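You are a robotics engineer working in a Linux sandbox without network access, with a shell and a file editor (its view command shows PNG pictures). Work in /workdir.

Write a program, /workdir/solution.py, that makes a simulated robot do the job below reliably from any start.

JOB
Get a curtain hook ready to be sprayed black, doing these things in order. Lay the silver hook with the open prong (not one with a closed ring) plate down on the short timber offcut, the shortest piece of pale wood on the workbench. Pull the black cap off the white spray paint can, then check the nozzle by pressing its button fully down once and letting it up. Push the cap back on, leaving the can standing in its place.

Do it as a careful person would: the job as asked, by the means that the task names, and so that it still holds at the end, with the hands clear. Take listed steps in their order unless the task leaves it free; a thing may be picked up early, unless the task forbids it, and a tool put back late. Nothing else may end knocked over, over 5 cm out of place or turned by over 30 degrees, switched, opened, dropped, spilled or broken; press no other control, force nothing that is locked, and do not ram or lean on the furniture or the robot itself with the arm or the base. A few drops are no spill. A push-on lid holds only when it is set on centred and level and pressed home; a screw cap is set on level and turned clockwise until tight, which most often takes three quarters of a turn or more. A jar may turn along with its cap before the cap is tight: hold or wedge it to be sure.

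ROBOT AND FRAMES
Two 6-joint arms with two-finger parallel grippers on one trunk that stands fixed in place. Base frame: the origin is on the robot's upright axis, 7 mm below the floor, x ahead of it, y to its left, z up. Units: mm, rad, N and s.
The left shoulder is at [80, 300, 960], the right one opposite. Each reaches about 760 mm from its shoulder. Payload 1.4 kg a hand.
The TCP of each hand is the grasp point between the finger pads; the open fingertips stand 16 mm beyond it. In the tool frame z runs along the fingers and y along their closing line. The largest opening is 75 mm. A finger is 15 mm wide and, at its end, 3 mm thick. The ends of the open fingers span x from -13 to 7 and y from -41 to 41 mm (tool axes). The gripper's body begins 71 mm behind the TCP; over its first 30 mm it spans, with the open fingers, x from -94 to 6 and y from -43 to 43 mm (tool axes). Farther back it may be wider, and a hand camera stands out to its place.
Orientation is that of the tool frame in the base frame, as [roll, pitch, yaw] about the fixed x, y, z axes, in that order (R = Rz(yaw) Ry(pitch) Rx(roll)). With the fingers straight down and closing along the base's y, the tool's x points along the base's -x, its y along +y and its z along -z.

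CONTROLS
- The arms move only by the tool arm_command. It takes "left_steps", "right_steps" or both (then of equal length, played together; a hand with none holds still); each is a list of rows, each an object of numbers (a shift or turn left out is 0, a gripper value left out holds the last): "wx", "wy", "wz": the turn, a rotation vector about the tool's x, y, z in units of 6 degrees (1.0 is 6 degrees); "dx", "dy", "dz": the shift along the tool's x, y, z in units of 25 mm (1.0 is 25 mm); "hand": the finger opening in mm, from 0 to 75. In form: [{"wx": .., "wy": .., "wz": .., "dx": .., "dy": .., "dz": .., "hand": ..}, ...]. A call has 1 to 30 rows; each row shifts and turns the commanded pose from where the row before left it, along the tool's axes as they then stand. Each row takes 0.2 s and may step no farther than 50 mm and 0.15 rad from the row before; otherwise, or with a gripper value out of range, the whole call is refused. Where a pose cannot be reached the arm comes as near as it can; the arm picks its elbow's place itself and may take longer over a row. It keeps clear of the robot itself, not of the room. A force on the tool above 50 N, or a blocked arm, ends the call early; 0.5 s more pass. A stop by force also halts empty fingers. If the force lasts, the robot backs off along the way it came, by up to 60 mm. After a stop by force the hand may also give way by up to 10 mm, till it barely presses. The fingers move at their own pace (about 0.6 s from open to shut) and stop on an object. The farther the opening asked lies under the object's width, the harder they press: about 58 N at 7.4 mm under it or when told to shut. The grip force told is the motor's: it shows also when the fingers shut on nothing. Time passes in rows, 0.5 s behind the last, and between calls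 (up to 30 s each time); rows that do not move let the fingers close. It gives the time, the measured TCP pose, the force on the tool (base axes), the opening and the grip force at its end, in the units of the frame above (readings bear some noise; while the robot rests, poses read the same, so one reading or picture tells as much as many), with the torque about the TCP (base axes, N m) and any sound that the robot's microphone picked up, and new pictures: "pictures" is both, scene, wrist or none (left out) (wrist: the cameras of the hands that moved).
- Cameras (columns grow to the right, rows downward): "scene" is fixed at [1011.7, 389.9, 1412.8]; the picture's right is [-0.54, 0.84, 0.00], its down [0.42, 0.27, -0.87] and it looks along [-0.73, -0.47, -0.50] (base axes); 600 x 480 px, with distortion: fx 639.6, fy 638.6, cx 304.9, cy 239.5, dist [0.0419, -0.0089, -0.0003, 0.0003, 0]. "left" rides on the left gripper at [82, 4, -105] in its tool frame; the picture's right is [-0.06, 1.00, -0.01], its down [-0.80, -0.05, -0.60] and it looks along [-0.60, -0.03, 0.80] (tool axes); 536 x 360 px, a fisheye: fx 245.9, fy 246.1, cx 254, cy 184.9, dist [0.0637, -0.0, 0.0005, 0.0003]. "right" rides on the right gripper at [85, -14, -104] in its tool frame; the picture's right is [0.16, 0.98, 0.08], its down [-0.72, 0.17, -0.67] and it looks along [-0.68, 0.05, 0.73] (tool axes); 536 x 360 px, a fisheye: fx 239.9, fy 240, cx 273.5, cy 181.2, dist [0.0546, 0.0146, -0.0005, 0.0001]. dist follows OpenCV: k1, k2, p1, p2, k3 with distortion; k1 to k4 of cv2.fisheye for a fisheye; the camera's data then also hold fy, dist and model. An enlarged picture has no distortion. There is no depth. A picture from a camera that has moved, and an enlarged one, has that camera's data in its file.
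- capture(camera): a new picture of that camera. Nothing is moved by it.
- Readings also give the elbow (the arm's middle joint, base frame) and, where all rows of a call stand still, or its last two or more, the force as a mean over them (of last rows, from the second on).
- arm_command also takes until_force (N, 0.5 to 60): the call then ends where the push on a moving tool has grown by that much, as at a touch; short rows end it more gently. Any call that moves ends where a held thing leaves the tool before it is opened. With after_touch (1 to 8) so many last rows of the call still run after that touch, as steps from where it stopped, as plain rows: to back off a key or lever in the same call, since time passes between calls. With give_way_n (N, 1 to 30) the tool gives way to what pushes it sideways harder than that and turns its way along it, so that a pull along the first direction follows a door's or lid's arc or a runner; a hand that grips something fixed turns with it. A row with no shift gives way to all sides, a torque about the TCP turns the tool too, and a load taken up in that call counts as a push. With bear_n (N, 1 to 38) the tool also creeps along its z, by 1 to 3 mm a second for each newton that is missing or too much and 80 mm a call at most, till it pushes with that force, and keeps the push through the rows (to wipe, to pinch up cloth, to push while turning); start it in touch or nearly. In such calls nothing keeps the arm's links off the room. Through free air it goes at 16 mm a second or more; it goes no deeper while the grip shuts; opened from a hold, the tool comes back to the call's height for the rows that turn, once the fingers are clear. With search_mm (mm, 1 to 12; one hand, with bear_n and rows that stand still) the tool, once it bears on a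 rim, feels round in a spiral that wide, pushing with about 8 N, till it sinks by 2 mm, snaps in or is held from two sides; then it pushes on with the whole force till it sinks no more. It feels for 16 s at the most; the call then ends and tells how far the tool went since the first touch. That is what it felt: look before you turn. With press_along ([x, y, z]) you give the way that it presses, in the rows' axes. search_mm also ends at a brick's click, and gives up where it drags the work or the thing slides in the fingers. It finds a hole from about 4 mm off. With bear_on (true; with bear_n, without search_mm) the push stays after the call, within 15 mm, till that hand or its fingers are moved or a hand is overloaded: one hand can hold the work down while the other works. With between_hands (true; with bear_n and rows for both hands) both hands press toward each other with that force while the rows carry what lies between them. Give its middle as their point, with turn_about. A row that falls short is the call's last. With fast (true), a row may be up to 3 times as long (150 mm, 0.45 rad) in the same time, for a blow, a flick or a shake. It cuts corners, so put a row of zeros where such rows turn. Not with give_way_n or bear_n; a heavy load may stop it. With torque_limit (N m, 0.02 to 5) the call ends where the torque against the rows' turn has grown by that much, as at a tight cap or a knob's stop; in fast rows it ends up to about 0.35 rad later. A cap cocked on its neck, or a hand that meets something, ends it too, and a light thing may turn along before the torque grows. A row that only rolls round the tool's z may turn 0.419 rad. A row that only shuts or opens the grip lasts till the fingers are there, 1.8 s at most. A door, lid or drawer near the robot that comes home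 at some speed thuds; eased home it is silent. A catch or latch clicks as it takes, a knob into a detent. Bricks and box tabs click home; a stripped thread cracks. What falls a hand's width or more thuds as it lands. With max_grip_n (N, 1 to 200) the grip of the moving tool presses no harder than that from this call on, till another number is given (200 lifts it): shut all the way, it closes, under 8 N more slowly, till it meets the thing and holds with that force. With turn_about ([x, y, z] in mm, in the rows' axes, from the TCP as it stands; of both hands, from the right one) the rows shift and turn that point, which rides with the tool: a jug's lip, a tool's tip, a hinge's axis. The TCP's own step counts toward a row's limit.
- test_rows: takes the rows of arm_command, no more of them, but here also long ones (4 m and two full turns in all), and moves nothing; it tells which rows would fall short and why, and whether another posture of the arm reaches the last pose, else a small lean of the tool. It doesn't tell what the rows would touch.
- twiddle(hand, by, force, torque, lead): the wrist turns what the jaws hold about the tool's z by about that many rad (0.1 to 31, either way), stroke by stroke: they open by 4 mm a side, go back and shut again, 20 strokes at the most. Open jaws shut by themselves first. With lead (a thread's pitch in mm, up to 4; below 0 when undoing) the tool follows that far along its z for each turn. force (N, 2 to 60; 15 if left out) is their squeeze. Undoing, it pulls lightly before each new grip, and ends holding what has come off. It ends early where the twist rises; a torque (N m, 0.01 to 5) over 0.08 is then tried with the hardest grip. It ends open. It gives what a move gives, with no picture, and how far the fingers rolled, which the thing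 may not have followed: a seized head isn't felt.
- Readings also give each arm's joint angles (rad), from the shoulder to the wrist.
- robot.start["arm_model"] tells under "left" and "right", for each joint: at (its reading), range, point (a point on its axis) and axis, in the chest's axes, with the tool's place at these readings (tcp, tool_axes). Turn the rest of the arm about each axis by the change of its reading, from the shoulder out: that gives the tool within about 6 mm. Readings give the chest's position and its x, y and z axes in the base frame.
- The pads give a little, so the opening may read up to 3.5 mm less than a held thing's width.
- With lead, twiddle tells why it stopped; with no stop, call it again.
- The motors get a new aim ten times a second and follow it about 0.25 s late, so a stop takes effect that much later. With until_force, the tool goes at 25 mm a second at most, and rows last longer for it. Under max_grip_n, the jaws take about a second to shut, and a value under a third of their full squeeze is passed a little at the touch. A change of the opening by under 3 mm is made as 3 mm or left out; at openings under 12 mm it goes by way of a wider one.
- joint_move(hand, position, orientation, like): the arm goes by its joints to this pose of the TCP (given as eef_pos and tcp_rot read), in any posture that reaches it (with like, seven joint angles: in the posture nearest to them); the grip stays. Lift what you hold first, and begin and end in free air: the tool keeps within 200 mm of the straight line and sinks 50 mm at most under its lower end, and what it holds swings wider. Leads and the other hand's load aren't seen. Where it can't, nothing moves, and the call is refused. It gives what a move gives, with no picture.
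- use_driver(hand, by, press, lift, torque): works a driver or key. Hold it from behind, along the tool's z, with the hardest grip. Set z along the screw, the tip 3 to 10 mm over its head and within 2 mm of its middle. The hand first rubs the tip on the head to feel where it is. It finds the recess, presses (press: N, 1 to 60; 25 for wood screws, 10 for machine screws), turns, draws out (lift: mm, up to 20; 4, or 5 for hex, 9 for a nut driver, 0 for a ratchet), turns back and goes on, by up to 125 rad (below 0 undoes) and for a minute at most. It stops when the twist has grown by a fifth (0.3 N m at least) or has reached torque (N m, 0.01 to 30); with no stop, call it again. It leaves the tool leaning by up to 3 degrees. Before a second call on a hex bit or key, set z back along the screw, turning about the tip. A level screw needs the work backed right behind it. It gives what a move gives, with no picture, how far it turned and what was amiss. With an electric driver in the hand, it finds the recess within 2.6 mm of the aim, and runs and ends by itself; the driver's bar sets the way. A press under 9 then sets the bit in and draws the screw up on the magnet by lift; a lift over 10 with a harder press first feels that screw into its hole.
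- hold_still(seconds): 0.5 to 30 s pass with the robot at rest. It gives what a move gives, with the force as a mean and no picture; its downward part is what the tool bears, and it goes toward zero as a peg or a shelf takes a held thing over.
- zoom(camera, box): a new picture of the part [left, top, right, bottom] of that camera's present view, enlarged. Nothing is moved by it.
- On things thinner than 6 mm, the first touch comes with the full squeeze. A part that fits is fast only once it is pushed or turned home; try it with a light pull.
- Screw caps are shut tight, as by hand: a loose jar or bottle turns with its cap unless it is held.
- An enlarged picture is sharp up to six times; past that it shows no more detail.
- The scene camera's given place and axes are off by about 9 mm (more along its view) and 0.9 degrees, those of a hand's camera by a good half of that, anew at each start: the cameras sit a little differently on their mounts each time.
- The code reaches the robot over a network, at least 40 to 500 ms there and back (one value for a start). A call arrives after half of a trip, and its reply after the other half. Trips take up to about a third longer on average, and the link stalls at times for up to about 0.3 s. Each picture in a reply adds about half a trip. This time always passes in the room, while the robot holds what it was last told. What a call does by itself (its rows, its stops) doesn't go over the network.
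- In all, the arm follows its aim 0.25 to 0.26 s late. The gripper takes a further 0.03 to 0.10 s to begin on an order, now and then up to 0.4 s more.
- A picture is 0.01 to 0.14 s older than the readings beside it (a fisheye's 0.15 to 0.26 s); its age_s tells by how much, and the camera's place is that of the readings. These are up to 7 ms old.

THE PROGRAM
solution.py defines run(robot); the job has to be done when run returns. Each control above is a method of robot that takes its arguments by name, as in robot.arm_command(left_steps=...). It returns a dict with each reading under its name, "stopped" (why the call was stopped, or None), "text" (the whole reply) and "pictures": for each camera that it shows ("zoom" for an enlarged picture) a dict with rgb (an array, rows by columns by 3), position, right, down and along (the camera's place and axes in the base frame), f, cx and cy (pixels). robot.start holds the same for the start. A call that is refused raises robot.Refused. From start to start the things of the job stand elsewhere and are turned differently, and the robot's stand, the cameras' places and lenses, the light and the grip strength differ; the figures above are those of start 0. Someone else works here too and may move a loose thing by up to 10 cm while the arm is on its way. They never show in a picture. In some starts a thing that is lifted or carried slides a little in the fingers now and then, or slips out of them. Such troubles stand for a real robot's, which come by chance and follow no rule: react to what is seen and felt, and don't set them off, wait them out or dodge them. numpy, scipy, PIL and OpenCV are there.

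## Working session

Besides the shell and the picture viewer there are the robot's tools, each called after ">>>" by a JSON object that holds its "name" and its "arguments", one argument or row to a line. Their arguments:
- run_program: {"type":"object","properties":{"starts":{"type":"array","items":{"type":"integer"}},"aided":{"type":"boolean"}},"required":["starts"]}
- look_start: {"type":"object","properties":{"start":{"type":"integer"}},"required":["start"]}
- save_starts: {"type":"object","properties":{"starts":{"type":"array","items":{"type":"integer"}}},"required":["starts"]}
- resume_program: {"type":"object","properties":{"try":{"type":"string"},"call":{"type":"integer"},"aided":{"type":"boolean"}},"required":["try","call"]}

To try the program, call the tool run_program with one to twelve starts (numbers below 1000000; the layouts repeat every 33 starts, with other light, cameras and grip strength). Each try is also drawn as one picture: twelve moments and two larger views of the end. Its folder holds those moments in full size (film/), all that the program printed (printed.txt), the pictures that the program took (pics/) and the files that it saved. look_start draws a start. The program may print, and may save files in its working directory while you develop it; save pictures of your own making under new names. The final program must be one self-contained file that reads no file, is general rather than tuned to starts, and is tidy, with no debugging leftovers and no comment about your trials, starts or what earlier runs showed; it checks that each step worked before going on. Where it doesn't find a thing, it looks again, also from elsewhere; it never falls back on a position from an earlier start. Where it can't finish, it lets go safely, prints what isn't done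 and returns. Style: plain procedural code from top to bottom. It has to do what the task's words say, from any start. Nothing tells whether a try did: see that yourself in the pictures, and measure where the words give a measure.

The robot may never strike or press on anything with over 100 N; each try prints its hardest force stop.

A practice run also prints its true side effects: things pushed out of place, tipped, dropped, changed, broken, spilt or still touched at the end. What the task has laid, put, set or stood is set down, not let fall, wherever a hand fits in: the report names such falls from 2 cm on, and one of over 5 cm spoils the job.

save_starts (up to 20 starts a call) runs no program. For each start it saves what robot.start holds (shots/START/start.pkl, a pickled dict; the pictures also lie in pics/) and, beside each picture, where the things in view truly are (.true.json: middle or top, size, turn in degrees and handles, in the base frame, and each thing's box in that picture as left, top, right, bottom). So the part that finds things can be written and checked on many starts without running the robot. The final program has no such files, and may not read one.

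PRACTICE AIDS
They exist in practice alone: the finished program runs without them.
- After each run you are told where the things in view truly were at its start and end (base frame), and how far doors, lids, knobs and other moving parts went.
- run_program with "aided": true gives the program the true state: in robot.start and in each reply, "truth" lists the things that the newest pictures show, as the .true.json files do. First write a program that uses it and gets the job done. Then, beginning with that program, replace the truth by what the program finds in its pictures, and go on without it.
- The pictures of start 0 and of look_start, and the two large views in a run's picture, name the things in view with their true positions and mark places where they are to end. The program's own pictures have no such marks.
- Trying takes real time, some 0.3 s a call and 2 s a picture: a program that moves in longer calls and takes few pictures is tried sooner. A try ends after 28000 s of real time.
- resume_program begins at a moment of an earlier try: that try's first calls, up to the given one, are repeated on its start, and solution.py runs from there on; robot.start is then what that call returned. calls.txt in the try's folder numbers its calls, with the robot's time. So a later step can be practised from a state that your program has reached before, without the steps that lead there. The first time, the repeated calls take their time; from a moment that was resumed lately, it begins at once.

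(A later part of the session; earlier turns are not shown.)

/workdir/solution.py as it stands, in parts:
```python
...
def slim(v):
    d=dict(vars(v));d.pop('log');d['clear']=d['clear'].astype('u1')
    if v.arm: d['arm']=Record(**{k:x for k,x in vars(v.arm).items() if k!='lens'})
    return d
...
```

```bash
cd /workdir && sed -i "s/if k!='lens'/if k not in('lens','held')/" dev/dbg.py && ls runs/010_start31 | tr '\n' ' '; echo; tail -32 runs/010_start31/trace.txt | cut -c1-190; echo; tail -12 runs/010_start12/trace.txt | cut -c1-330; grep plan runs/010_start*/trace.txt
```

```text
calls.txt film film.png fit000_prong75.jpg fit001_hook.jpg fit002_hook.jpg fit003_hook.jpg fit004_hook.jpg fit005_hook.jpg fit006_hook.jpg fit007_offcut.jpg fit008_hook.jpg fit009_hook.jpg fit010_can.jpg fit011_can.jpg fit012_can.jpg fit013_can.jpg fit014_can.jpg fit015_cap.jpg fit016_cap.jpg fit017_cap.jpg fit018_cap.jpg fit019_cap.jpg fit020_cap.jpg fit021_can.jpg fit022_can.jpg fit023_can.jpg fit024_can.jpg fit025_can.jpg fit026_can.jpg fit027_can.jpg fit028_can.jpg fit029_can.jpg fit030_can.jpg log.pkl pics printed.txt solution.py trace.txt 
#115 254.1 l move [ 512.4 -110.  1031.8] miss [-0.   0.1 -0.2] [0.2 0.1 0. ] F [-5.2  5.1 -2.7] gap 0.0 39.1
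   fit 23 can [ 531.3 -132.7  809.7] up [0.1 0.9] yaw -0.0 share 0.65
#117 256.0 l move [ 519.5 -117.9 1026.7] miss [ 1.1 -0.5 -0.3] [0.2 0.3 0. ] F [-5.6  5.8 -3.2] gap 0.0 39.5
   fit 24 can [ 531.1 -133.7  809.6] up [0.1 0.8] yaw -0.0 share 0.53
#119 258.0 l move [ 526.2 -124.5 1023.8] miss [ 0.2 -1.2 -1.2] [0.1 0.3 0.1] F [-6.5  6.9 -3.1] gap 0.0 39.4
   fit 25 can [ 531.1 -134.   809.7] up [-0.  1.] yaw -0.0 share 0.59
   fit 26 can [ 530.7 -133.7  809.5] up [-0.1  1.2] yaw -0.0 share 0.67
#122 259.9 l press 2 [ 526.3 -124.6 1021. ] miss [0. 0. 0.] [0. 0. 0.] F [-5.6  5.1 -1.1] gap 0.0 39.1
   tip [  2.8  -1.9 197.3] -0.0
   fit 27 can [ 530.1 -134.4  810. ] up [-0.2  1.2] yaw -0.0 share 0.69
#124 261.8 l press 5 [ 527.5 -126.9 1021.1] miss [0. 0. 0.] [0. 0. 0.] F [ 1.5 -0.9  5.7] gap 0.0 39.2
   tip [  4.8  -3.6 197.1] -0.0
   fit 28 can [ 528.9 -133.7  807.7] up [-0.1  1.4] yaw 0.0 share 0.67
#126 263.7 l press 8 [ 524.6 -124.6 1018.4] miss [0. 0. 0.] [0. 0. 0.] F [-2.2  2.3  6.5] gap 0.0 39.6
   tip [  2.8  -2.1 196.4] -0.0
   fit 29 can [ 526.8 -132.   806.3] up [0.  1.3] yaw 0.0 share 0.69
#128 265.6 l press 11 [ 525.3 -125.4 1016.3] miss [0. 0. 0.] [0. 0. 0.] F [-1.7  1.2  9.6] gap 0.0 39.7
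   tip [  5.   -4.3 195.7] 0.1
   fit 30 can [ 526.7 -131.9  806.2] up [0.  1.3] yaw 0.0 share 0.00
Traceback (most recent call last):
  File "solution.py", line 1254, in run
    try: _run(tap)
         ~~~~^^^^^
  File "solution.py", line 1218, in run
    press_button(job)
    ~~~~~~~~~~~~^^^^^
  File "solution.py", line 1177, in press_button
    pose = see(job, left, can, [2, 2, 2, 0.5, 0.5, 0], 0.3)
  File "solution.py", line 938, in see
    raise Trouble(f"the {thing.name} is not where it should be")
<run_path>.Trouble: the can is not where it should be


  File "solution.py", line 1217, in run
    pull_cap(job)
    ~~~~~~~~^^^^^
  File "solution.py", line 1145, in pull_cap
    close_in(job, right, cap, pull, least=0.4)
    ~~~~~~~~^^^^^^^^^^^^^^^^^^^^^^^^^^^^^^^^^^
  File "solution.py", line 1017, in close_in
    pose = see(job, arm, thing, [doubt, doubt, doubt / 2, 0.5, 0.5, turn], least)
  File "solution.py", line 938, in see
    raise Trouble(f"the {thing.name} is not where it should be")
<run_path>.Trouble: the cap is not where it should be

runs/010_start12/trace.txt:   plan pick [593.2  72.1 830.7] heading -31 dip 42 clear 31 cost 4
runs/010_start12/trace.txt:   plan place [546.2 -38.4 867.8] heading 8 dip 42 clear 68 cost 1
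runs/010_start12/trace.txt:   plan hold [ 550.3 -257.3  909.9] heading -30 dip 5 clear 16 cost 11
runs/010_start12/trace.txt:   plan pull 12 [ 552.9 -258.8  981.4] heading -10 dip 60 clear 77 cost 1
runs/010_start31/trace.txt:   plan pick [553.5 212.9 838.7] heading -29 dip 70 clear 50 cost 0
runs/010_start31/trace.txt:   plan place [503.6  87.6 875.4] heading -56 dip 70 clear 87 cost 5
runs/010_start31/trace.txt:   plan hold [ 525.6 -126.6  919.7] heading -60 dip 5 clear 20 cost 6
runs/010_start31/trace.txt:   plan pull 15 [ 527.1 -129.2  991.2] heading 30 dip 60 clear 201 cost 4
runs/010_start31/trace.txt:   plan press [ 524.3 -127.3 1023.5] heading -45 dip 35 clear 102 cost 4
```

```bash
cd /workdir && ls && wc -l src/*.py && cat dev/build.sh && cat src/00_head.py src/10_geometry.py src/20_fit.py
```

```text
dev
pics
runs
shots
solution.py
src
start0
   43 src/00_head.py
  203 src/10_geometry.py
  103 src/20_fit.py
  108 src/30_calibrate.py
  129 src/40_shapes.py
   94 src/50_find.py
   86 src/60_clear.py
  130 src/70_move.py
  101 src/80_survey.py
  222 src/90_job.py
 1219 total
#!/bin/bash
# dev/build.sh [extra.py]  -> debug build;  dev/build.sh final -> clean build
cd /workdir
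if [ "$1" = final ]; then cat src/*.py | grep -v '#DBG' > solution.py; else cat src/*.py $1 dev/dbg.py > solution.py; fi
python3 -m pyflakes solution.py 2>/dev/null || python3 -c "compile(open('solution.py').read(),'s','exec')"
"""Lay the open curtain hook on the timber offcut, then uncap, test and recap the spray can."""
from types import SimpleNamespace as Record

import cv2
import numpy as np
from scipy import ndimage
from scipy.optimize import least_squares
from scipy.spatial import cKDTree
from scipy.spatial.distance import cdist
from scipy.spatial.transform import Rotation

UP = np.array([0.0, 0.0, 1.0])

# Slices of a finger from its tip to its root: tool z, lowest tool x, thickness.
FINGER = [(16, -8, 3), (-12, -37, 8), (-35, -58, 16), (-60, -94, 26), (-70, -94, 26)]


# A finger's outline as its camera sees it: tool x, distance from the pad's face, tool z.
FINGER_OUTLINE = [(6, 19.6, -42), (6, 7.15, -11.8), (5.5, 2.7, 15.5), (5.5, 0, 15.5), (-7.2, 0, 15.5),
                  (-37, 2, -14), (-58, 3.85, -35)]
JOINT_OFFSET_SPREAD = np.radians([0.4, 0.35, 0.35, 2, 2, 2])
JOINT_PLAY = np.radians([0.1, 0.07, 0.1, 0.02, 0.03, 0.03])
JOINT_FRICTION = np.array([0.0033, 0.010, 0.0055, 0.0035, 0.0033, 0.003])  # rad by which a joint trails its order
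LEAST_TURN = np.array([0.0006, 0.0006, 0.0006, 0.0015, 0.002, 0.004])
JOINT_STIFFNESS = np.array([80e3, 80e3, 80e3, 10e3, 10e3, 10e3])  # N mm / rad


# Shapes of the things (mm). Each thing's origin lies in the middle of its underside.
OFFCUT = np.array([200.0, 89.0, 38.0])
PLATE = np.array([80.0, 37.0, 2.5])
HOLE_X, HOLE_Y, HOLE_RADIUS = 31.0, 10.5, 2.7
PRONG_RADIUS, PRONG_BEND, PRONG_RISE, PRONG_END = 2.75, 15.0, 28.0, 18.0
CAN_RADIUS, BAND_LOW, BAND_HIGH = 33.1, 38.0, 63.0
LABEL_TOP, DOME_FOOT, DOME_TOP = 153.0, (31.0, 162.0), (17.5, 174.0)
BUTTON_RADIUS, BUTTON_FOOT, BUTTON_TOP, BUTTON_TRAVEL = 7.3, 184.0, 195.0, 4.0
CAP_SEAT, CAP_HEIGHT, CAP_RADIUS, CAP_TOP_RADIUS = 159.5, 44.0, 32.7, 31.8



FINGERTIP = np.array([6.0, 0.0, 16.0])
GRAIN = 6.0  # radius of the balls that stand for obstacles
BENCH_GUESS, TRAVEL_HEIGHT = 800.0, 1080.0
LOOKOUTS = [(350, 400, 5, 70), (410, 300, 0, 64), (370, 110, -20, 66), (340, 200, -10, 70)]  # x, y, heading, dip
# ---------------------------------------------------------------- geometry

def rot(vector):
    return cv2.Rodrigues(np.array(vector, float))[0]


def rotvec(matrix):
    return Rotation.from_matrix(matrix).as_rotvec()


def unit(vectors):
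    return vectors / (np.linalg.norm(vectors, axis=-1, keepdims=True) + 1e-12)


def frame(position, axes=np.eye(3)):
    pose = np.eye(4)
    pose[:3, :3], pose[:3, 3] = axes, position
    return pose


def apply(pose, points):
    return np.asarray(points, float) @ pose[:3, :3].T + pose[:3, 3]


def shifted(pose, shift):
    return frame(pose[:3, 3] + shift, pose[:3, :3])


def nudged(pose, change):
    """The pose shifted by change[:3] and turned about itself by change[3:6]."""
    return frame(pose[:3, 3] + change[:3], rot(change[3:6]) @ pose[:3, :3])


def difference(goal, pose):
    return np.r_[goal[:3, 3] - pose[:3, 3], rotvec(goal[:3, :3] @ pose[:3, :3].T)]


def flat_pose(x, y, z, yaw=0.0):
    return frame([x, y, z], rot([0, 0, yaw]))


def yaw_of(pose):
    return np.arctan2(pose[1, 0], pose[0, 0])


def tilt_of(pose):
    return np.degrees(np.arccos(np.clip(pose[2, 2], -1, 1)))


def turn_between(a, b):
    """The shortest rotation that takes direction a to direction b."""
    axis = np.cross(a, b)
    return rot(unit(axis) * np.arctan2(np.linalg.norm(axis), np.dot(a, b)))


def aim(heading, dip):
    """Tool axes for a compass heading and a dip (degrees), closing line level."""
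    return rot([0, 0, np.radians(heading)]) @ rot([0, np.radians(90 + dip), 0])


def grid(*axes):
    return np.stack(np.meshgrid(*axes, indexing="ij"), -1).astype(float)


def forward(arm, joints):
    """Tool pose, Jacobian and joint places for the joint angles."""
    turn, shift, axes, places = np.eye(3), np.zeros(3), [], []
    for axis, point, angle in zip(arm.axes, arm.points, joints - arm.zero):
        axes.append(turn @ axis)
        places.append(turn @ point + shift)
        step = rot(axis * angle)
        turn, shift = turn @ step, shift + turn @ (point - step @ point)
    pose, axes, places = frame(shift, turn) @ arm.tool, np.array(axes), np.array(places)
    return pose, np.r_[np.cross(axes, pose[:3, 3] - places).T, axes.T], places


def inverse(arm, pose, joints, margin=0.0):
    """Joint angles for the pose, or None if it lies out of reach."""
    weight = np.array([1, 1, 1, 200, 200, 200.0])
    low, high = arm.limits[:, 0] + margin, arm.limits[:, 1] - margin
    for _ in range(25):
        reached, jacobian, _ = forward(arm, joints)
        error, jacobian = difference(pose, reached) * weight, jacobian * weight[:, None]
        if np.linalg.norm(error) < 0.02:
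            return joints
        step = np.linalg.solve(jacobian.T @ jacobian + 4 * np.eye(6), jacobian.T @ error)
        joints = np.clip(joints + step / max(1, abs(step).max() / 0.4), low, high)
    return None


def read_pose(arm, reply):
    return frame(reply[arm.name + "_eef_pos"], Rotation.from_euler("xyz", reply[arm.name + "_tcp_rot"]).as_matrix())


def make_arm(start, name):
    model, used = start["arm_model"][name], [0, 1, 3, 4, 5, 6]
    chest = frame(start["chest position"], np.array(start["chest axes"]).T)
    arm = Record(name=name, used=used, index=int(name == "right"), side=1 if name == "left" else -1)
    arm.zero, arm.limits = np.array(model["at"])[used], np.array(model["range"])[used]
    arm.axes = unit(np.array(model["axis"])[used]) @ chest[:3, :3].T
    arm.points = apply(chest, np.array(model["point"])[used])
    arm.tool = chest @ frame(model["tcp"], rot(rotvec(np.array(model["tool_axes"]).T)))
    arm.mount = np.linalg.inv(read_pose(arm, start)) @ camera_pose(start["pictures"][name])
    arm.joints, arm.held, arm.hold = arm.zero, None, None
    arm.offset, arm.play, arm.sag, arm.push = np.zeros((4, 6))
    take_readings(arm, start)
    arm.order, arm.lens = arm.joints, make_view(start["pictures"][name], arm)
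    return arm


def take_readings(arm, reply):
    coarse = np.array(reply[arm.name + "_joint angles"])[arm.used]
    fine = inverse(arm, read_pose(arm, reply), coarse, -0.2)
    joints = coarse if fine is None else fine
    arm.play, arm.joints = np.clip(arm.play + arm.joints - joints, -JOINT_PLAY, JOINT_PLAY), joints
    arm.gap = reply[arm.name + "_finger_gap"]
    arm.force = np.array(reply.get(arm.name + "_mean force", reply[arm.name + "_contact_force"]))


def true_joints(arm):
    return arm.joints + arm.play + arm.offset


def tool_pose(arm):
    """Where the tool truly is, going by the readings and the calibration."""
    return forward(arm, true_joints(arm))[0]


# ---------------------------------------------------------------- pictures

def camera_pose(picture):
    return frame(picture["position"], rot(rotvec(np.c_[picture["right"], picture["down"], picture["along"]])))


def make_view(picture, arm=None):
    """A picture with its lens and its best known pose. Colours are kept as logarithms."""
    view = Record(arm=arm, rgb=np.asarray(picture["rgb"], np.uint8), model=picture.get("model"), dist=picture.get("dist"))
    view.focal = np.array([picture["f"], picture.get("fy", picture["f"])])
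    view.centre = np.array([picture["cx"], picture["cy"]])
    view.log = np.log(cv2.GaussianBlur(view.rgb.astype(np.float32), (0, 0), 0.7) + 12)
    view.pose = camera_pose(picture)
    if arm is not None:
        view.joints, view.gap, view.pose = arm.joints + arm.play, arm.gap, tool_pose(arm) @ arm.mount
    view.clear = clear_pixels(view)
    return view


def lens(view, points):
    """Pixels of points that are given in the camera's own axes."""
    xy, z = points[..., :2], points[..., 2:]
    if view.model == "fisheye":
        radius = np.linalg.norm(xy, axis=-1, keepdims=True) + 1e-9
        angle = np.arctan2(radius, z)
        xy = xy / radius * angle * np.polyval(np.r_[view.dist[::-1], 1], np.minimum(angle, 1.4) ** 2)
    else:
        xy = np.where(z > 1, xy / np.maximum(z, 1), 50.0)
        if view.dist is not None:
            square = np.minimum((xy ** 2).sum(-1, keepdims=True), 1)
            xy = xy * (1 + view.dist[0] * square + view.dist[1] * square ** 2)
    return xy * view.focal + view.centre


def project(view, points):
    return lens(view, (points - view.pose[:3, 3]) @ view.pose[:3, :3])


def pixel_rays(view, pixels):
    """Unit rays of a hand camera's pixels, in the camera's own axes."""
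    xy = (pixels - view.centre) / view.focal
    radius = np.linalg.norm(xy, axis=-1, keepdims=True) + 1e-9
    angle = np.arctan(radius)
    if view.model == "fisheye":
        for _ in range(8):
            angle = radius / np.polyval(np.r_[view.dist[::-1], 1], angle ** 2)
    return np.concatenate([xy / radius * np.sin(angle), np.cos(angle)], -1)


def sample(image, pixels):
    """Image values at an array of pixels; zero outside the picture."""
    flat = np.clip(pixels.reshape(-1, 2), -9, 9999).astype(np.float32)
    padded = np.r_[flat, np.zeros((-len(flat) % 1024, 2), np.float32)].reshape(-1, 1024, 2)
    values = cv2.remap(image, padded, None, cv2.INTER_LINEAR)
    return values.reshape((-1,) + image.shape[2:])[:len(flat)].reshape(pixels.shape[:-1] + image.shape[2:])


def clear_pixels(view):
    """1 where the picture shows the room, 0 on the camera's own hand and the lens's rim."""
    clear = np.ones(view.rgb.shape[:2], np.float32)
    if view.arm is not None:
        parts = [grid([-95, -65, -35, -5, 8], np.linspace(-70, 70, 9), [-68, -130]).reshape(-1, 3)]
        for side in (-1, 1):
            slices = [grid([low, 7], side * (view.gap / 2 + np.array([0, thick])), [z]).reshape(-1, 3)
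                      for z, low, thick in FINGER]
            parts += [np.r_[a, b] for a, b in zip(slices, slices[1:])]
        for part in parts:
            points = apply(np.linalg.inv(view.arm.mount), part)
            pixels = lens(view, points[points[:, 2] > 5])
            cv2.fillConvexPoly(clear, cv2.convexHull(np.round(pixels).astype(np.int32)), 0)
    if view.model == "fisheye":
        clear[cv2.blur(view.rgb.max(2), (3, 3)) < 4] = 0
    return cv2.erode(clear, np.ones((7, 7)), borderValue=0)


# ---------------------------------------------------------------- fitting outlines to pictures
# An outline is an array with one row for each point: place, tangent, the direction
# toward the thing's inside, and how the inside looks (DARK, PALE or PLAIN; HIDDEN if unseen).

DARK, PALE, PLAIN, HIDDEN = 1, -1, 0, 9


def outline_rows(points, tangents, inward, shade):
    parts = np.broadcast_arrays(points, tangents, inward)
    return np.c_[np.hstack(parts), np.broadcast_to(shade, len(points))].astype(float)


def line_outline(a, b, inward, shade, count):
    a, b = np.array(a, float), np.array(b, float)
    return outline_rows(a + np.outer((np.arange(count) + 0.5) / count, b - a), unit(b - a), inward, shade)


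def placed(pose, outline):
    turn = pose[:3, :3].T
    return np.c_[apply(pose, outline[:, :3]), outline[:, 3:6] @ turn, outline[:, 6:9] @ turn, outline[:, 9]]


def contrast(change, shade):
    """Strength of a colour change from inside to outside, given how the inside looks."""
    light = change.mean(-1)
    hue = np.linalg.norm(change - light[..., None], axis=-1)
    return np.where(shade == PLAIN, np.hypot(light, 1.5 * hue), np.maximum(light * shade, 0))


def edge_profiles(view, outline_of, values, spread, reach):
    """Edge strength across each seen outline point, and how the values move the points."""
    outline = outline_of(values, view)
    pixels = project(view, outline[:, :3])
    seen = (outline[:, 9] != HIDDEN) & (sample(view.clear, pixels) > 0.99)
    outline, pixels = outline[seen], pixels[seen]
    if not seen.any():
        return np.zeros((0, 2 * reach + 1)), np.zeros((0, len(values))), seen
    along = unit(project(view, outline[:, :3] + 0.1 * outline[:, 3:6]) - pixels)
    across = along[:, ::-1] * [1, -1]
    across[((project(view, outline[:, :3] + 0.1 * outline[:, 6:9]) - pixels) * across).sum(1) > 0] *= -1
    scan = pixels[:, None] + np.arange(-reach - 1, reach + 2)[:, None] * across[:, None]
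    colour = sum(sample(view.log, scan + k * along[:, None]) for k in (-1.5, 0, 1.5)) / 3
    clear = sample(view.clear, scan) > 0.99
    strength = contrast(colour[:, 2:] - colour[:, :-2], outline[:, 9:]) * (clear[:, 2:] & clear[:, :-2])
    slopes = [((project(view, outline_of(values + step, view)[seen, :3]) - pixels) * across).sum(1) * 100
              for step in np.diag(spread) / 100]
    return strength, np.transpose(slopes), seen


def search_profiles(strength, slopes):
    """The change (in spreads) that lays most of the outline on edges, by a narrowing random search."""
    random, reach = np.random.default_rng(0), strength.shape[1] // 2
    votes, rows = strength / (strength + 0.12), np.arange(len(strength))
    votes -= np.median(votes, axis=1, keepdims=True)
    normal = slopes.T @ slopes / len(slopes)
    width = max(np.sqrt(np.trace(normal)) / 4, 1.0)
    trials = random.normal(size=(3000, slopes.shape[1])) * random.uniform(0.3, 1.4, (3000, 1))
    while True:
        smooth = ndimage.gaussian_filter1d(ndimage.maximum_filter1d(votes, 2 * int(width / 2) + 1), width / 2)
        columns = np.clip(np.round(trials @ slopes.T).astype(int) + reach, 0, 2 * reach)
        best = trials[np.argsort(0.003 * (trials ** 2).sum(1) - smooth[rows, columns].mean(1))[:60]]
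        if width < 0.8:
            return best[0]
        width *= 0.72
        scatter = np.linalg.inv(normal * len(normal) / width ** 2 + 6 * np.eye(len(normal)))
        trials = np.r_[best, np.repeat(best, 20, 0) + random.multivariate_normal(0 * best[0], scatter, 1200)]


def fit_outline(views, outline_of, spread):
    """Find the values (zero, give or take their spread) that lay the outline on the pictures' edges.

    Returns them with a mark for each point of each view: 1 on an edge, 0 off it, NaN unseen."""
    spread = np.array(spread, float)
    values = np.zeros(len(spread))

    def measure(reach):
        parts = zip(*[edge_profiles(view, outline_of, values, spread, reach) for view in views])
        return [np.concatenate(part) for part in parts]

    for share in (1.0, 0.25):
        _, slopes, seen = measure(1)
        if seen.sum() >= 12:
            strength, slopes, _ = measure(int(min(3 * share * np.linalg.norm(slopes, axis=1).max() + 4, 150)))
            values += search_profiles(strength, slopes * share) * spread * share
    for softness in (2.0, 1.2, 0.8, 0.7):
        strength, slopes, seen = measure(4)
        rows = np.arange(len(strength))
        peak = np.argmax(strength[:, 1:-1] * np.exp(-np.arange(-3, 4) ** 2 / 14.0), 1) + 1
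        before, at, after = (strength[rows, peak + k] for k in (-1, 0, 1))
        miss = peak - 4 + np.clip((after - before) / np.maximum(2 * (2 * at - before - after), 1e-6), -1, 1)
        weight = (at / (at + 0.08)) ** 2 / (1 + (miss / softness) ** 2) ** 2
        values += spread * np.linalg.solve(slopes.T @ (slopes * weight[:, None]) + np.eye(len(spread)),
                                           slopes.T @ (weight * miss) - values / spread)
    marks = np.full(len(seen), np.nan)
    marks[seen] = (abs(miss) < 1.2) & (at > 0.06)
    return values, marks.reshape(len(views), -1)


def share_found(marks):
    """The share of the seen outline that lies on edges; low if little of it is seen."""
    return np.nansum(marks) / max(np.isfinite(marks).sum(), 0.3 * marks.size)
```

```bash
cd /workdir && cat src/30_calibrate.py src/40_shapes.py src/50_find.py
```

```text
# ---------------------------------------------------------------- calibration

def fingers_outline(gap):
    parts = []
    for side in (-1, 1):
        corners = (np.array(FINGER_OUTLINE) + [0, gap / 2, 0]) * [1, side, 1]
        inward = [[0, -side, 0]] * 2 + [[0, 0, -1]] + [[0, side, 0]] * 3
        parts += [line_outline(a, b, way, DARK, count)
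                  for a, b, way, count in zip(corners, corners[1:], inward, (10, 16, 2, 6, 12, 8))]
    return np.vstack(parts)


def calibrate_mount(arm, views):
    """Find how the camera sits on the hand from the outline of the fingers."""
    given, fingers = arm.mount, fingers_outline(views[0].gap)
    for view in views:
        view.clear[3:-3, 3:-3] = 1
    change, marks = fit_outline(views, lambda v, view: placed(view.pose @ np.linalg.inv(nudged(given, v)), fingers),
                                [4, 4, 5, 0.006, 0.006, 0.006])
    if share_found(marks) > 0.5:
        arm.mount = nudged(given, change)
    for view in views:
        view.pose, view.clear = forward(arm, view.joints + arm.offset)[0] @ arm.mount, clear_pixels(view)
    return share_found(marks) > 0.5


def local_contrast(image, valid, width):
    """The image less its local mean, scaled by its local spread."""
    def blur(values):
        return cv2.GaussianBlur(values * valid, (0, 0), width) / (cv2.GaussianBlur(valid, (0, 0), width) + 1e-6)
    detail = image - blur(image)
    return valid * detail / np.sqrt(blur(detail ** 2) + 0.02 ** 2)


def match_features(views, level):
    """Rows (view, other view, ray, other ray) of features that two views share.

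    They are sought in the pictures as taken, and in the pictures laid flat at the given level."""
    floor = grid(np.arange(280, 1000, 1.5), np.arange(-680, 800, 1.5), [level])[:, :, 0]
    sift, matches = cv2.SIFT_create(1500, contrastThreshold=0.02), []
    for laid_flat in (False, True):
        features = []
        for view in views:
            height, width = view.clear.shape
            pixels = project(view, floor) if laid_flat else grid(range(height), range(width))[..., ::-1]
            valid = (sample(view.clear, pixels) > 0.99).astype(np.float32)
            image = local_contrast(sample(view.log.mean(2), pixels), valid, 10)
            keys, codes = sift.detectAndCompute(np.clip(128 + 45 * image, 0, 255).astype(np.uint8),
                                                cv2.erode(valid.astype(np.uint8), np.ones((7, 7))))
            spots = sample(pixels.astype(np.float32), np.array([key.pt for key in keys]))
            features.append((pixel_rays(view, spots), codes))
        for i, (rays, codes) in enumerate(features):
            for j, (other_rays, other_codes) in enumerate(features[:i]):
                matches += [np.r_[i, j, rays[best.queryIdx], other_rays[best.trainIdx]]
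                            for best, second in cv2.BFMatcher().knnMatch(codes, other_codes, 2)
                            if best.distance < 0.72 * second.distance]
    return np.array(matches)


def cross_rays(poses, matches):
    """For each match: the angle by which its rays miss, their crossing, and how sure its height is (mm/rad)."""
    first, second = poses[matches[:, 0].astype(int)], poses[matches[:, 1].astype(int)]
    a = np.einsum("nij,nj->ni", first[:, :3, :3], matches[:, 2:5])
    b = np.einsum("nij,nj->ni", second[:, :3, :3], matches[:, 5:8])
    base, both = second[:, :3, 3] - first[:, :3, 3], np.cross(a, b)
    side_a, side_b = np.cross(base, a), np.cross(base, b)
    miss = (side_a * b).sum(1) / np.sqrt((side_a ** 2 + side_b ** 2).sum(1))
    sine = np.linalg.norm(both, axis=1) + 1e-9
    distance = (side_b * both).sum(1) / sine ** 2
    return miss, first[:, :3, 3] + a * distance[:, None], abs(distance) / sine


def calibrate_arms(arms, views, level):
    """Find the joints' offsets and the views' poses from shared features. Returns the bench's height."""
    matches, pixel = match_features(views, level), 1 / 245
    spread = np.r_[np.tile(JOINT_OFFSET_SPREAD, 2), np.full(6 * len(views), 0.0015), np.full(6, 0.002), 30]

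    def poses_of(values):
        values = values * spread
        offsets, mounts = values[:-7].reshape(-1, 6), values[-7:-1].reshape(2, 3)
        return np.array([forward(view.arm, view.joints + offsets[view.arm.index] + play)[0]
                         @ frame([0, 0, 0], rot(mounts[view.arm.index])) @ view.arm.mount
                         for view, play in zip(views, offsets[2:])])

    def errors(values, on_bench, softness):
        miss, points, doubt = cross_rays(poses_of(values), matches)
        off = np.r_[miss, ((points[:, 2] - level - values[-1] * spread[-1]) / doubt)[on_bench]] / pixel
        return np.r_[np.sign(off) * np.sqrt(np.log1p((off / softness) ** 2)), values]

    values, on_bench = np.zeros(len(spread)), np.zeros(len(matches), bool)
    for softness, slab in ((8, 0), (2, 0), (0.8, 0), (0.6, 12), (0.5, 6)):
        if slab:
            miss, points, doubt = cross_rays(poses_of(values), matches)
            good = (abs(miss) < 1.5 * pixel) & (doubt * pixel < 14) & (points[:, 0] < 1000) & (abs(points[:, 1]) < 600)
            levels = level + np.arange(-45, 45)
            crowd = np.exp(-((points[good, 2] - levels[:, None]) / 6) ** 2).sum(1)
            peaks = (crowd == ndimage.maximum_filter1d(crowd, 31)) & (crowd > 0.3 * crowd.max())
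            values[-1] = (levels[peaks][0] - level) / spread[-1]
            on_bench = good & (abs(points[:, 2] - levels[peaks][0]) < slab)
        values = least_squares(errors, values, args=(on_bench, softness), max_nfev=12).x
    for view, pose in zip(views, poses_of(values)):
        view.pose = pose
    for arm, offset, turn in zip(arms, (values * spread)[:12].reshape(2, 6), (values * spread)[-7:-1].reshape(2, 3)):
        arm.offset, arm.mount = offset, frame([0, 0, 0], rot(turn)) @ arm.mount
    print(len(matches), good.sum(), on_bench.sum())  #DBG
    return level + values[-1] * spread[-1]


# ---------------------------------------------------------------- outlines of the things

def eye_in(pose, view):
    return (view.pose[:3, 3] - pose[:3, 3]) @ pose[:3, :3]


def spokes(angles):
    return np.stack([np.cos(angles), np.sin(angles), 0 * angles], -1)


def arc_outline(centre, radius, angles, inward, shade):
    out = spokes(angles)
    return outline_rows(centre + radius * out, spokes(angles + np.pi / 2), -out if inward is None else inward, shade)


def rectangle_outline(size, shade, corner, counts):
    parts = []
    for axis, sign in ((0, -1), (0, 1), (1, -1), (1, 1)):
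        out, along = np.eye(3)[axis] * sign, np.eye(3)[1 - axis] * (size[1 - axis] / 2 - corner)
        middle = out * size[axis] / 2 + UP * size[2]
        parts.append(line_outline(middle - along, middle + along, -out, shade, counts[axis]))
    return np.vstack(parts)


def offcut_outline(pose, view):
    return placed(pose, rectangle_outline(OFFCUT - [1, 1, 0.5], PALE, 4, (12, 20)))


def plate_outline(pose, view):
    angles = np.arange(8) * np.pi / 4
    holes = [arc_outline([x, y, PLATE[2]], HOLE_RADIUS, angles, None, DARK)
             for x in (-HOLE_X, HOLE_X) for y in (-HOLE_Y, HOLE_Y)]
    return placed(pose, np.vstack([rectangle_outline(PLATE, PLAIN, 5, (9, 18))] + holes))


def rod_outline(middle, radius, eye):
    along = unit(np.gradient(middle, axis=0))
    side = unit(np.cross(along, middle - eye))
    return np.vstack([outline_rows(middle + k * radius * side, along, -k * side, PLAIN) for k in (-1, 1)])


def prong_line():
    angles = np.linspace(0, np.pi, 13)
    bend = np.c_[PRONG_BEND * (1 - np.cos(angles)), 0 * angles, PRONG_RISE + PRONG_BEND * np.sin(angles)]
    return np.r_[np.outer(np.linspace(9, PRONG_RISE - 4, 5), UP), bend,
                 np.linspace([2 * PRONG_BEND, 0, PRONG_RISE - 4], [2 * PRONG_BEND, 0, PRONG_END + 2], 2)]


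def prong_outline(pose, view):
    return placed(pose, rod_outline(prong_line(), PRONG_RADIUS, eye_in(pose, view)))


def hook_outline(pose, view):
    return np.r_[plate_outline(pose, view), prong_outline(pose, view)]


def facing(eye, radius):
    """The bearing of the eye from an upright cylinder, and half the angle of the side that it sees."""
    return np.arctan2(eye[1], eye[0]), np.arccos(min(radius / np.hypot(eye[0], eye[1]), 0.99))


def wall_outline(eye, low, high, shade, count):
    """The two flanks of a round wall between the (radius, height) pairs low and high."""
    bearing, half = facing(eye, low[0])
    return np.vstack([line_outline(out * low[0] + UP * low[1], out * high[0] + UP * high[1], -out, shade, count)
                      for out in spokes(bearing + np.array([-half, half]))])


def rim_outline(eye, radius, height, near, inward, shade, count=18):
    """The near or the far part of a level circle on a round wall."""
    bearing, half = facing(eye, radius)
    bearing, half = (bearing, half) if near else (bearing + np.pi, np.pi - half)
    return arc_outline(UP * height, radius, bearing + np.linspace(-0.85, 0.85, count) * half, UP * inward, shade)


def cap_outline(pose, view):
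    eye = eye_in(pose, view)
    return placed(pose, np.r_[wall_outline(eye, (CAP_RADIUS, 1), (CAP_TOP_RADIUS, CAP_HEIGHT - 2), DARK, 10),
                              rim_outline(eye, CAP_RADIUS, 0, True, 1, DARK),
                              rim_outline(eye, CAP_TOP_RADIUS - 0.5, CAP_HEIGHT - 0.4, eye[2] < CAP_HEIGHT, -1, DARK)])


def body_outline(pose, view):
    eye = eye_in(pose, view)
    return placed(pose, np.r_[wall_outline(eye, (CAN_RADIUS, BAND_LOW), (CAN_RADIUS, BAND_HIGH), DARK, 4),
                              wall_outline(eye, (CAN_RADIUS, BAND_HIGH), (CAN_RADIUS, CAP_SEAT - 8), PLAIN, 16),
                              rim_outline(eye, CAN_RADIUS, BAND_LOW, True, 1, DARK, 14),
                              rim_outline(eye, CAN_RADIUS, BAND_HIGH, True, -1, DARK, 14)])


def capped_can_outline(pose, view):
    return np.r_[body_outline(pose, view), cap_outline(pose @ frame(UP * CAP_SEAT), view)]


def bare_can_outline(pose, view):
    eye = eye_in(pose, view)
    top = np.r_[wall_outline(eye, DOME_FOOT, DOME_TOP, PLAIN, 6),
                wall_outline(eye, (BUTTON_RADIUS, BUTTON_FOOT), (BUTTON_RADIUS, BUTTON_TOP - 5), PLAIN, 3),
                rim_outline(eye, CAN_RADIUS, LABEL_TOP, True, 1, PLAIN, 14)]
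    return np.r_[body_outline(pose, view), placed(pose, top)]


def fit_pose(views, outline, pose, spread):
    """Refine a thing's pose. The spread is in mm for the shifts and in degrees for the turns."""
    spread = np.r_[spread[:3], np.radians(spread[3:])] + 1e-5
    change, marks = fit_outline(views, lambda v, view: outline(nudged(pose, v), view), spread)
    return nudged(pose, change), marks




def box_points(size):
    inner = np.maximum(size - [2 * GRAIN, 2 * GRAIN, GRAIN], 0)
    return grid(*[np.linspace(0, side, int(side / 10) + 2) for side in inner]).reshape(-1, 3) - inner * [0.5, 0.5, 0]


def drum_points(radius, height):
    ring = (radius - GRAIN) * spokes(np.arange(16) * np.pi / 8)
    return np.vstack([ring + UP * z for z in np.linspace(GRAIN, height - GRAIN, int(height / 10))])


def make_things():
    """Each thing's outline, the points that fill it, and the ball (middle, radius) to look at."""
    def thing(name, outline, points, height, radius):
        return Record(name=name, outline=outline, points=points, middle=UP * height, radius=radius, pose=None)
    return dict(offcut=thing("offcut", offcut_outline, box_points(OFFCUT), 38, 135),
                hook=thing("hook", hook_outline, np.r_[box_points(PLATE), prong_line()], 15, 65),
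                can=thing("can", capped_can_outline, drum_points(CAN_RADIUS, CAP_SEAT + CAP_HEIGHT), 120, 105),
                cap=thing("cap", cap_outline, drum_points(CAP_RADIUS, CAP_HEIGHT), 15, 60))


# ---------------------------------------------------------------- searching pictures

def bench_grid(step, level):
    return grid(np.arange(280, 860, step), np.arange(-620, 620, step), [level])[:, :, 0]


def best_spots(score, apart, count):
    """Indices of the highest peaks of a score map."""
    peaks = np.argwhere((score == ndimage.maximum_filter(score, 2 * apart + 1)) & (score > 0))
    return [tuple(peak) for peak in peaks[np.argsort(-score[tuple(peaks.T)])[:count]]]


def colour_map(views, points):
    """The middle colour of each point over the views, relative to the bench's colour."""
    layers = []
    for view in views:
        pixels = project(view, points)
        colour, seen = sample(view.log, pixels), sample(view.clear, pixels) > 0.99
        if seen.any():
            layers.append(np.where(seen[..., None], colour - np.median(colour[seen], 0), np.nan))
    return np.ma.median(np.ma.masked_invalid(layers), 0).filled(0).astype(np.float32)


def find_rectangles(views, level, size, tint, count):
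    """Likely poses of a box on the given level whose top stands out on all four sides by its tint."""
    step = size[1] / 16
    points = bench_grid(step, level + size[2])
    image = colour_map(views, points) @ np.float32(tint)
    reach = int(0.7 * size[0] / step)
    offsets, yaws, scores = step * grid(*[range(-reach, reach + 1)] * 2), np.radians(np.arange(0, 180, 5)), []
    for yaw in yaws:
        local = offsets @ rot([0, 0, yaw])[:2, :2]
        beyond = (abs(local) - size[:2] / 2) / step
        sides = []
        for axis, sign in ((0, -1), (0, 1), (1, -1), (1, 1)):
            strip = (abs(beyond[..., axis]) < 4) & (beyond[..., 1 - axis] < 0) & (sign * local[..., axis] > 0)
            inner, outer = strip & (beyond[..., axis] < 0), strip & (beyond[..., axis] > 0)
            sides.append(cv2.filter2D(image, -1, inner / inner.sum() - outer / outer.sum()))
        scores.append(np.min(sides, 0) + 0.3 * np.minimum(np.mean(sides, 0), 2 * np.min(sides, 0)))
    spots = best_spots(np.max(scores, 0), 12, count)
    print("   rect", np.round([100 * np.max(scores, 0)[spot] for spot in spots]))  #DBG
    return [flat_pose(*points[spot][:2], level, yaws[np.argmax([score[spot] for score in scores])]) for spot in spots]


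def find_round_things(views, level, outline, count):
    """Likely poses of an upright round thing, by the contrast across its dark outline."""
    points = bench_grid(6, level)
    rows = outline(np.eye(4), Record(pose=frame([350, 0, 330])))
    rows = rows[rows[:, 9] == DARK][::3]
    probes = rows[:, :3] + np.array([7, -7])[:, None, None] * rows[:, 6:9]
    votes, seen = 0, 3 * len(rows)
    for view in views:
        toward = unit((view.pose[:3, 3] - points) * [1, 1, 0])
        axes = np.stack(np.broadcast_arrays(toward, np.cross(UP, toward), UP), -2)
        inner, outer = (project(view, points[:, :, None] + side @ axes) for side in probes)
        light, valid = view.log.mean(2), sample(view.clear, inner) * sample(view.clear, outer) > 0.99
        votes += (valid * np.tanh(2 * (sample(light, outer) - sample(light, inner)))).sum(-1)
        seen += valid.sum(-1)
    spots = best_spots(votes / seen, 6, count)
    print("   round", np.round([100 * (votes / seen)[spot] for spot in spots]))  #DBG
    return [frame(points[spot]) for spot in spots]


def map_clutter(views, level):
    """Points on whatever stands on the bench: those where the views show the same sideways change of colour."""
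    xs, ys, zs = np.arange(340, 860, 6), np.arange(-600, 601, 2.5), level + np.arange(-10, 300, 5)
    sparse = grid(xs, zs, ys[::8])[..., [0, 2, 1]].reshape(len(xs) * len(zs), -1, 3)
    between = grid(range(len(sparse)), np.arange(len(ys)) / 8)[..., ::-1]
    total, squares, count, rays = 0, 0, 0, []
    for view in views:
        pixels = sample(project(view, sparse).astype(np.float32), between)
        below = sample(unit(sparse - view.pose[:3, 3])[..., 2].astype(np.float32), between) < -0.06
        valid = cv2.erode(((sample(view.clear, pixels) > 0.99) & below).astype(np.float32), np.ones((1, 5)))
        colour = sample(2 * view.log - view.log.mean(2, keepdims=True), pixels)
        change = cv2.filter2D(colour, -1, np.array([[-1, -2, 0, 2, 1]]) / 3) * valid[..., None]
        change /= np.sqrt(cv2.blur((change ** 2).sum(-1), (5, 1)) + 0.04)[..., None]
        total, squares, count = total + change, squares + (change ** 2).sum(-1), count + valid
        rays.append((valid * (pixels // 3 @ [1, 200])).astype(int).ravel())
    alike, most = (ndimage.gaussian_filter(part.reshape(len(xs), len(zs), -1), (0, 1.3, 5)) for part in (
        (total ** 2).sum(-1) - squares, (squares + 0.06 * count + 0.15) * np.maximum(count - 1, 1.5)))
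    cells = np.flatnonzero(alike > 0.31 * most)
    score, wins = (alike / most).ravel()[cells], 0
    for ray in rays:
        best = np.r_[9, np.zeros(ray.max())]
        np.maximum.at(best, ray[cells], score)
        wins = wins + (score > 0.93 * best[ray[cells]])
    solid = np.zeros(alike.shape, bool)
    solid.flat[cells[wins >= np.maximum(3, 0.55 * count.ravel()[cells])]] = True
    solid[:, zs < level + 15] = False
    lumps = ndimage.label(ndimage.maximum_filter(solid, (2, 5, 3)))[0] * solid
    i, k, j = np.nonzero(solid & (np.bincount(lumps.ravel())[lumps] > 70))
    return np.c_[xs[i], ys[j], zs[k]]
```

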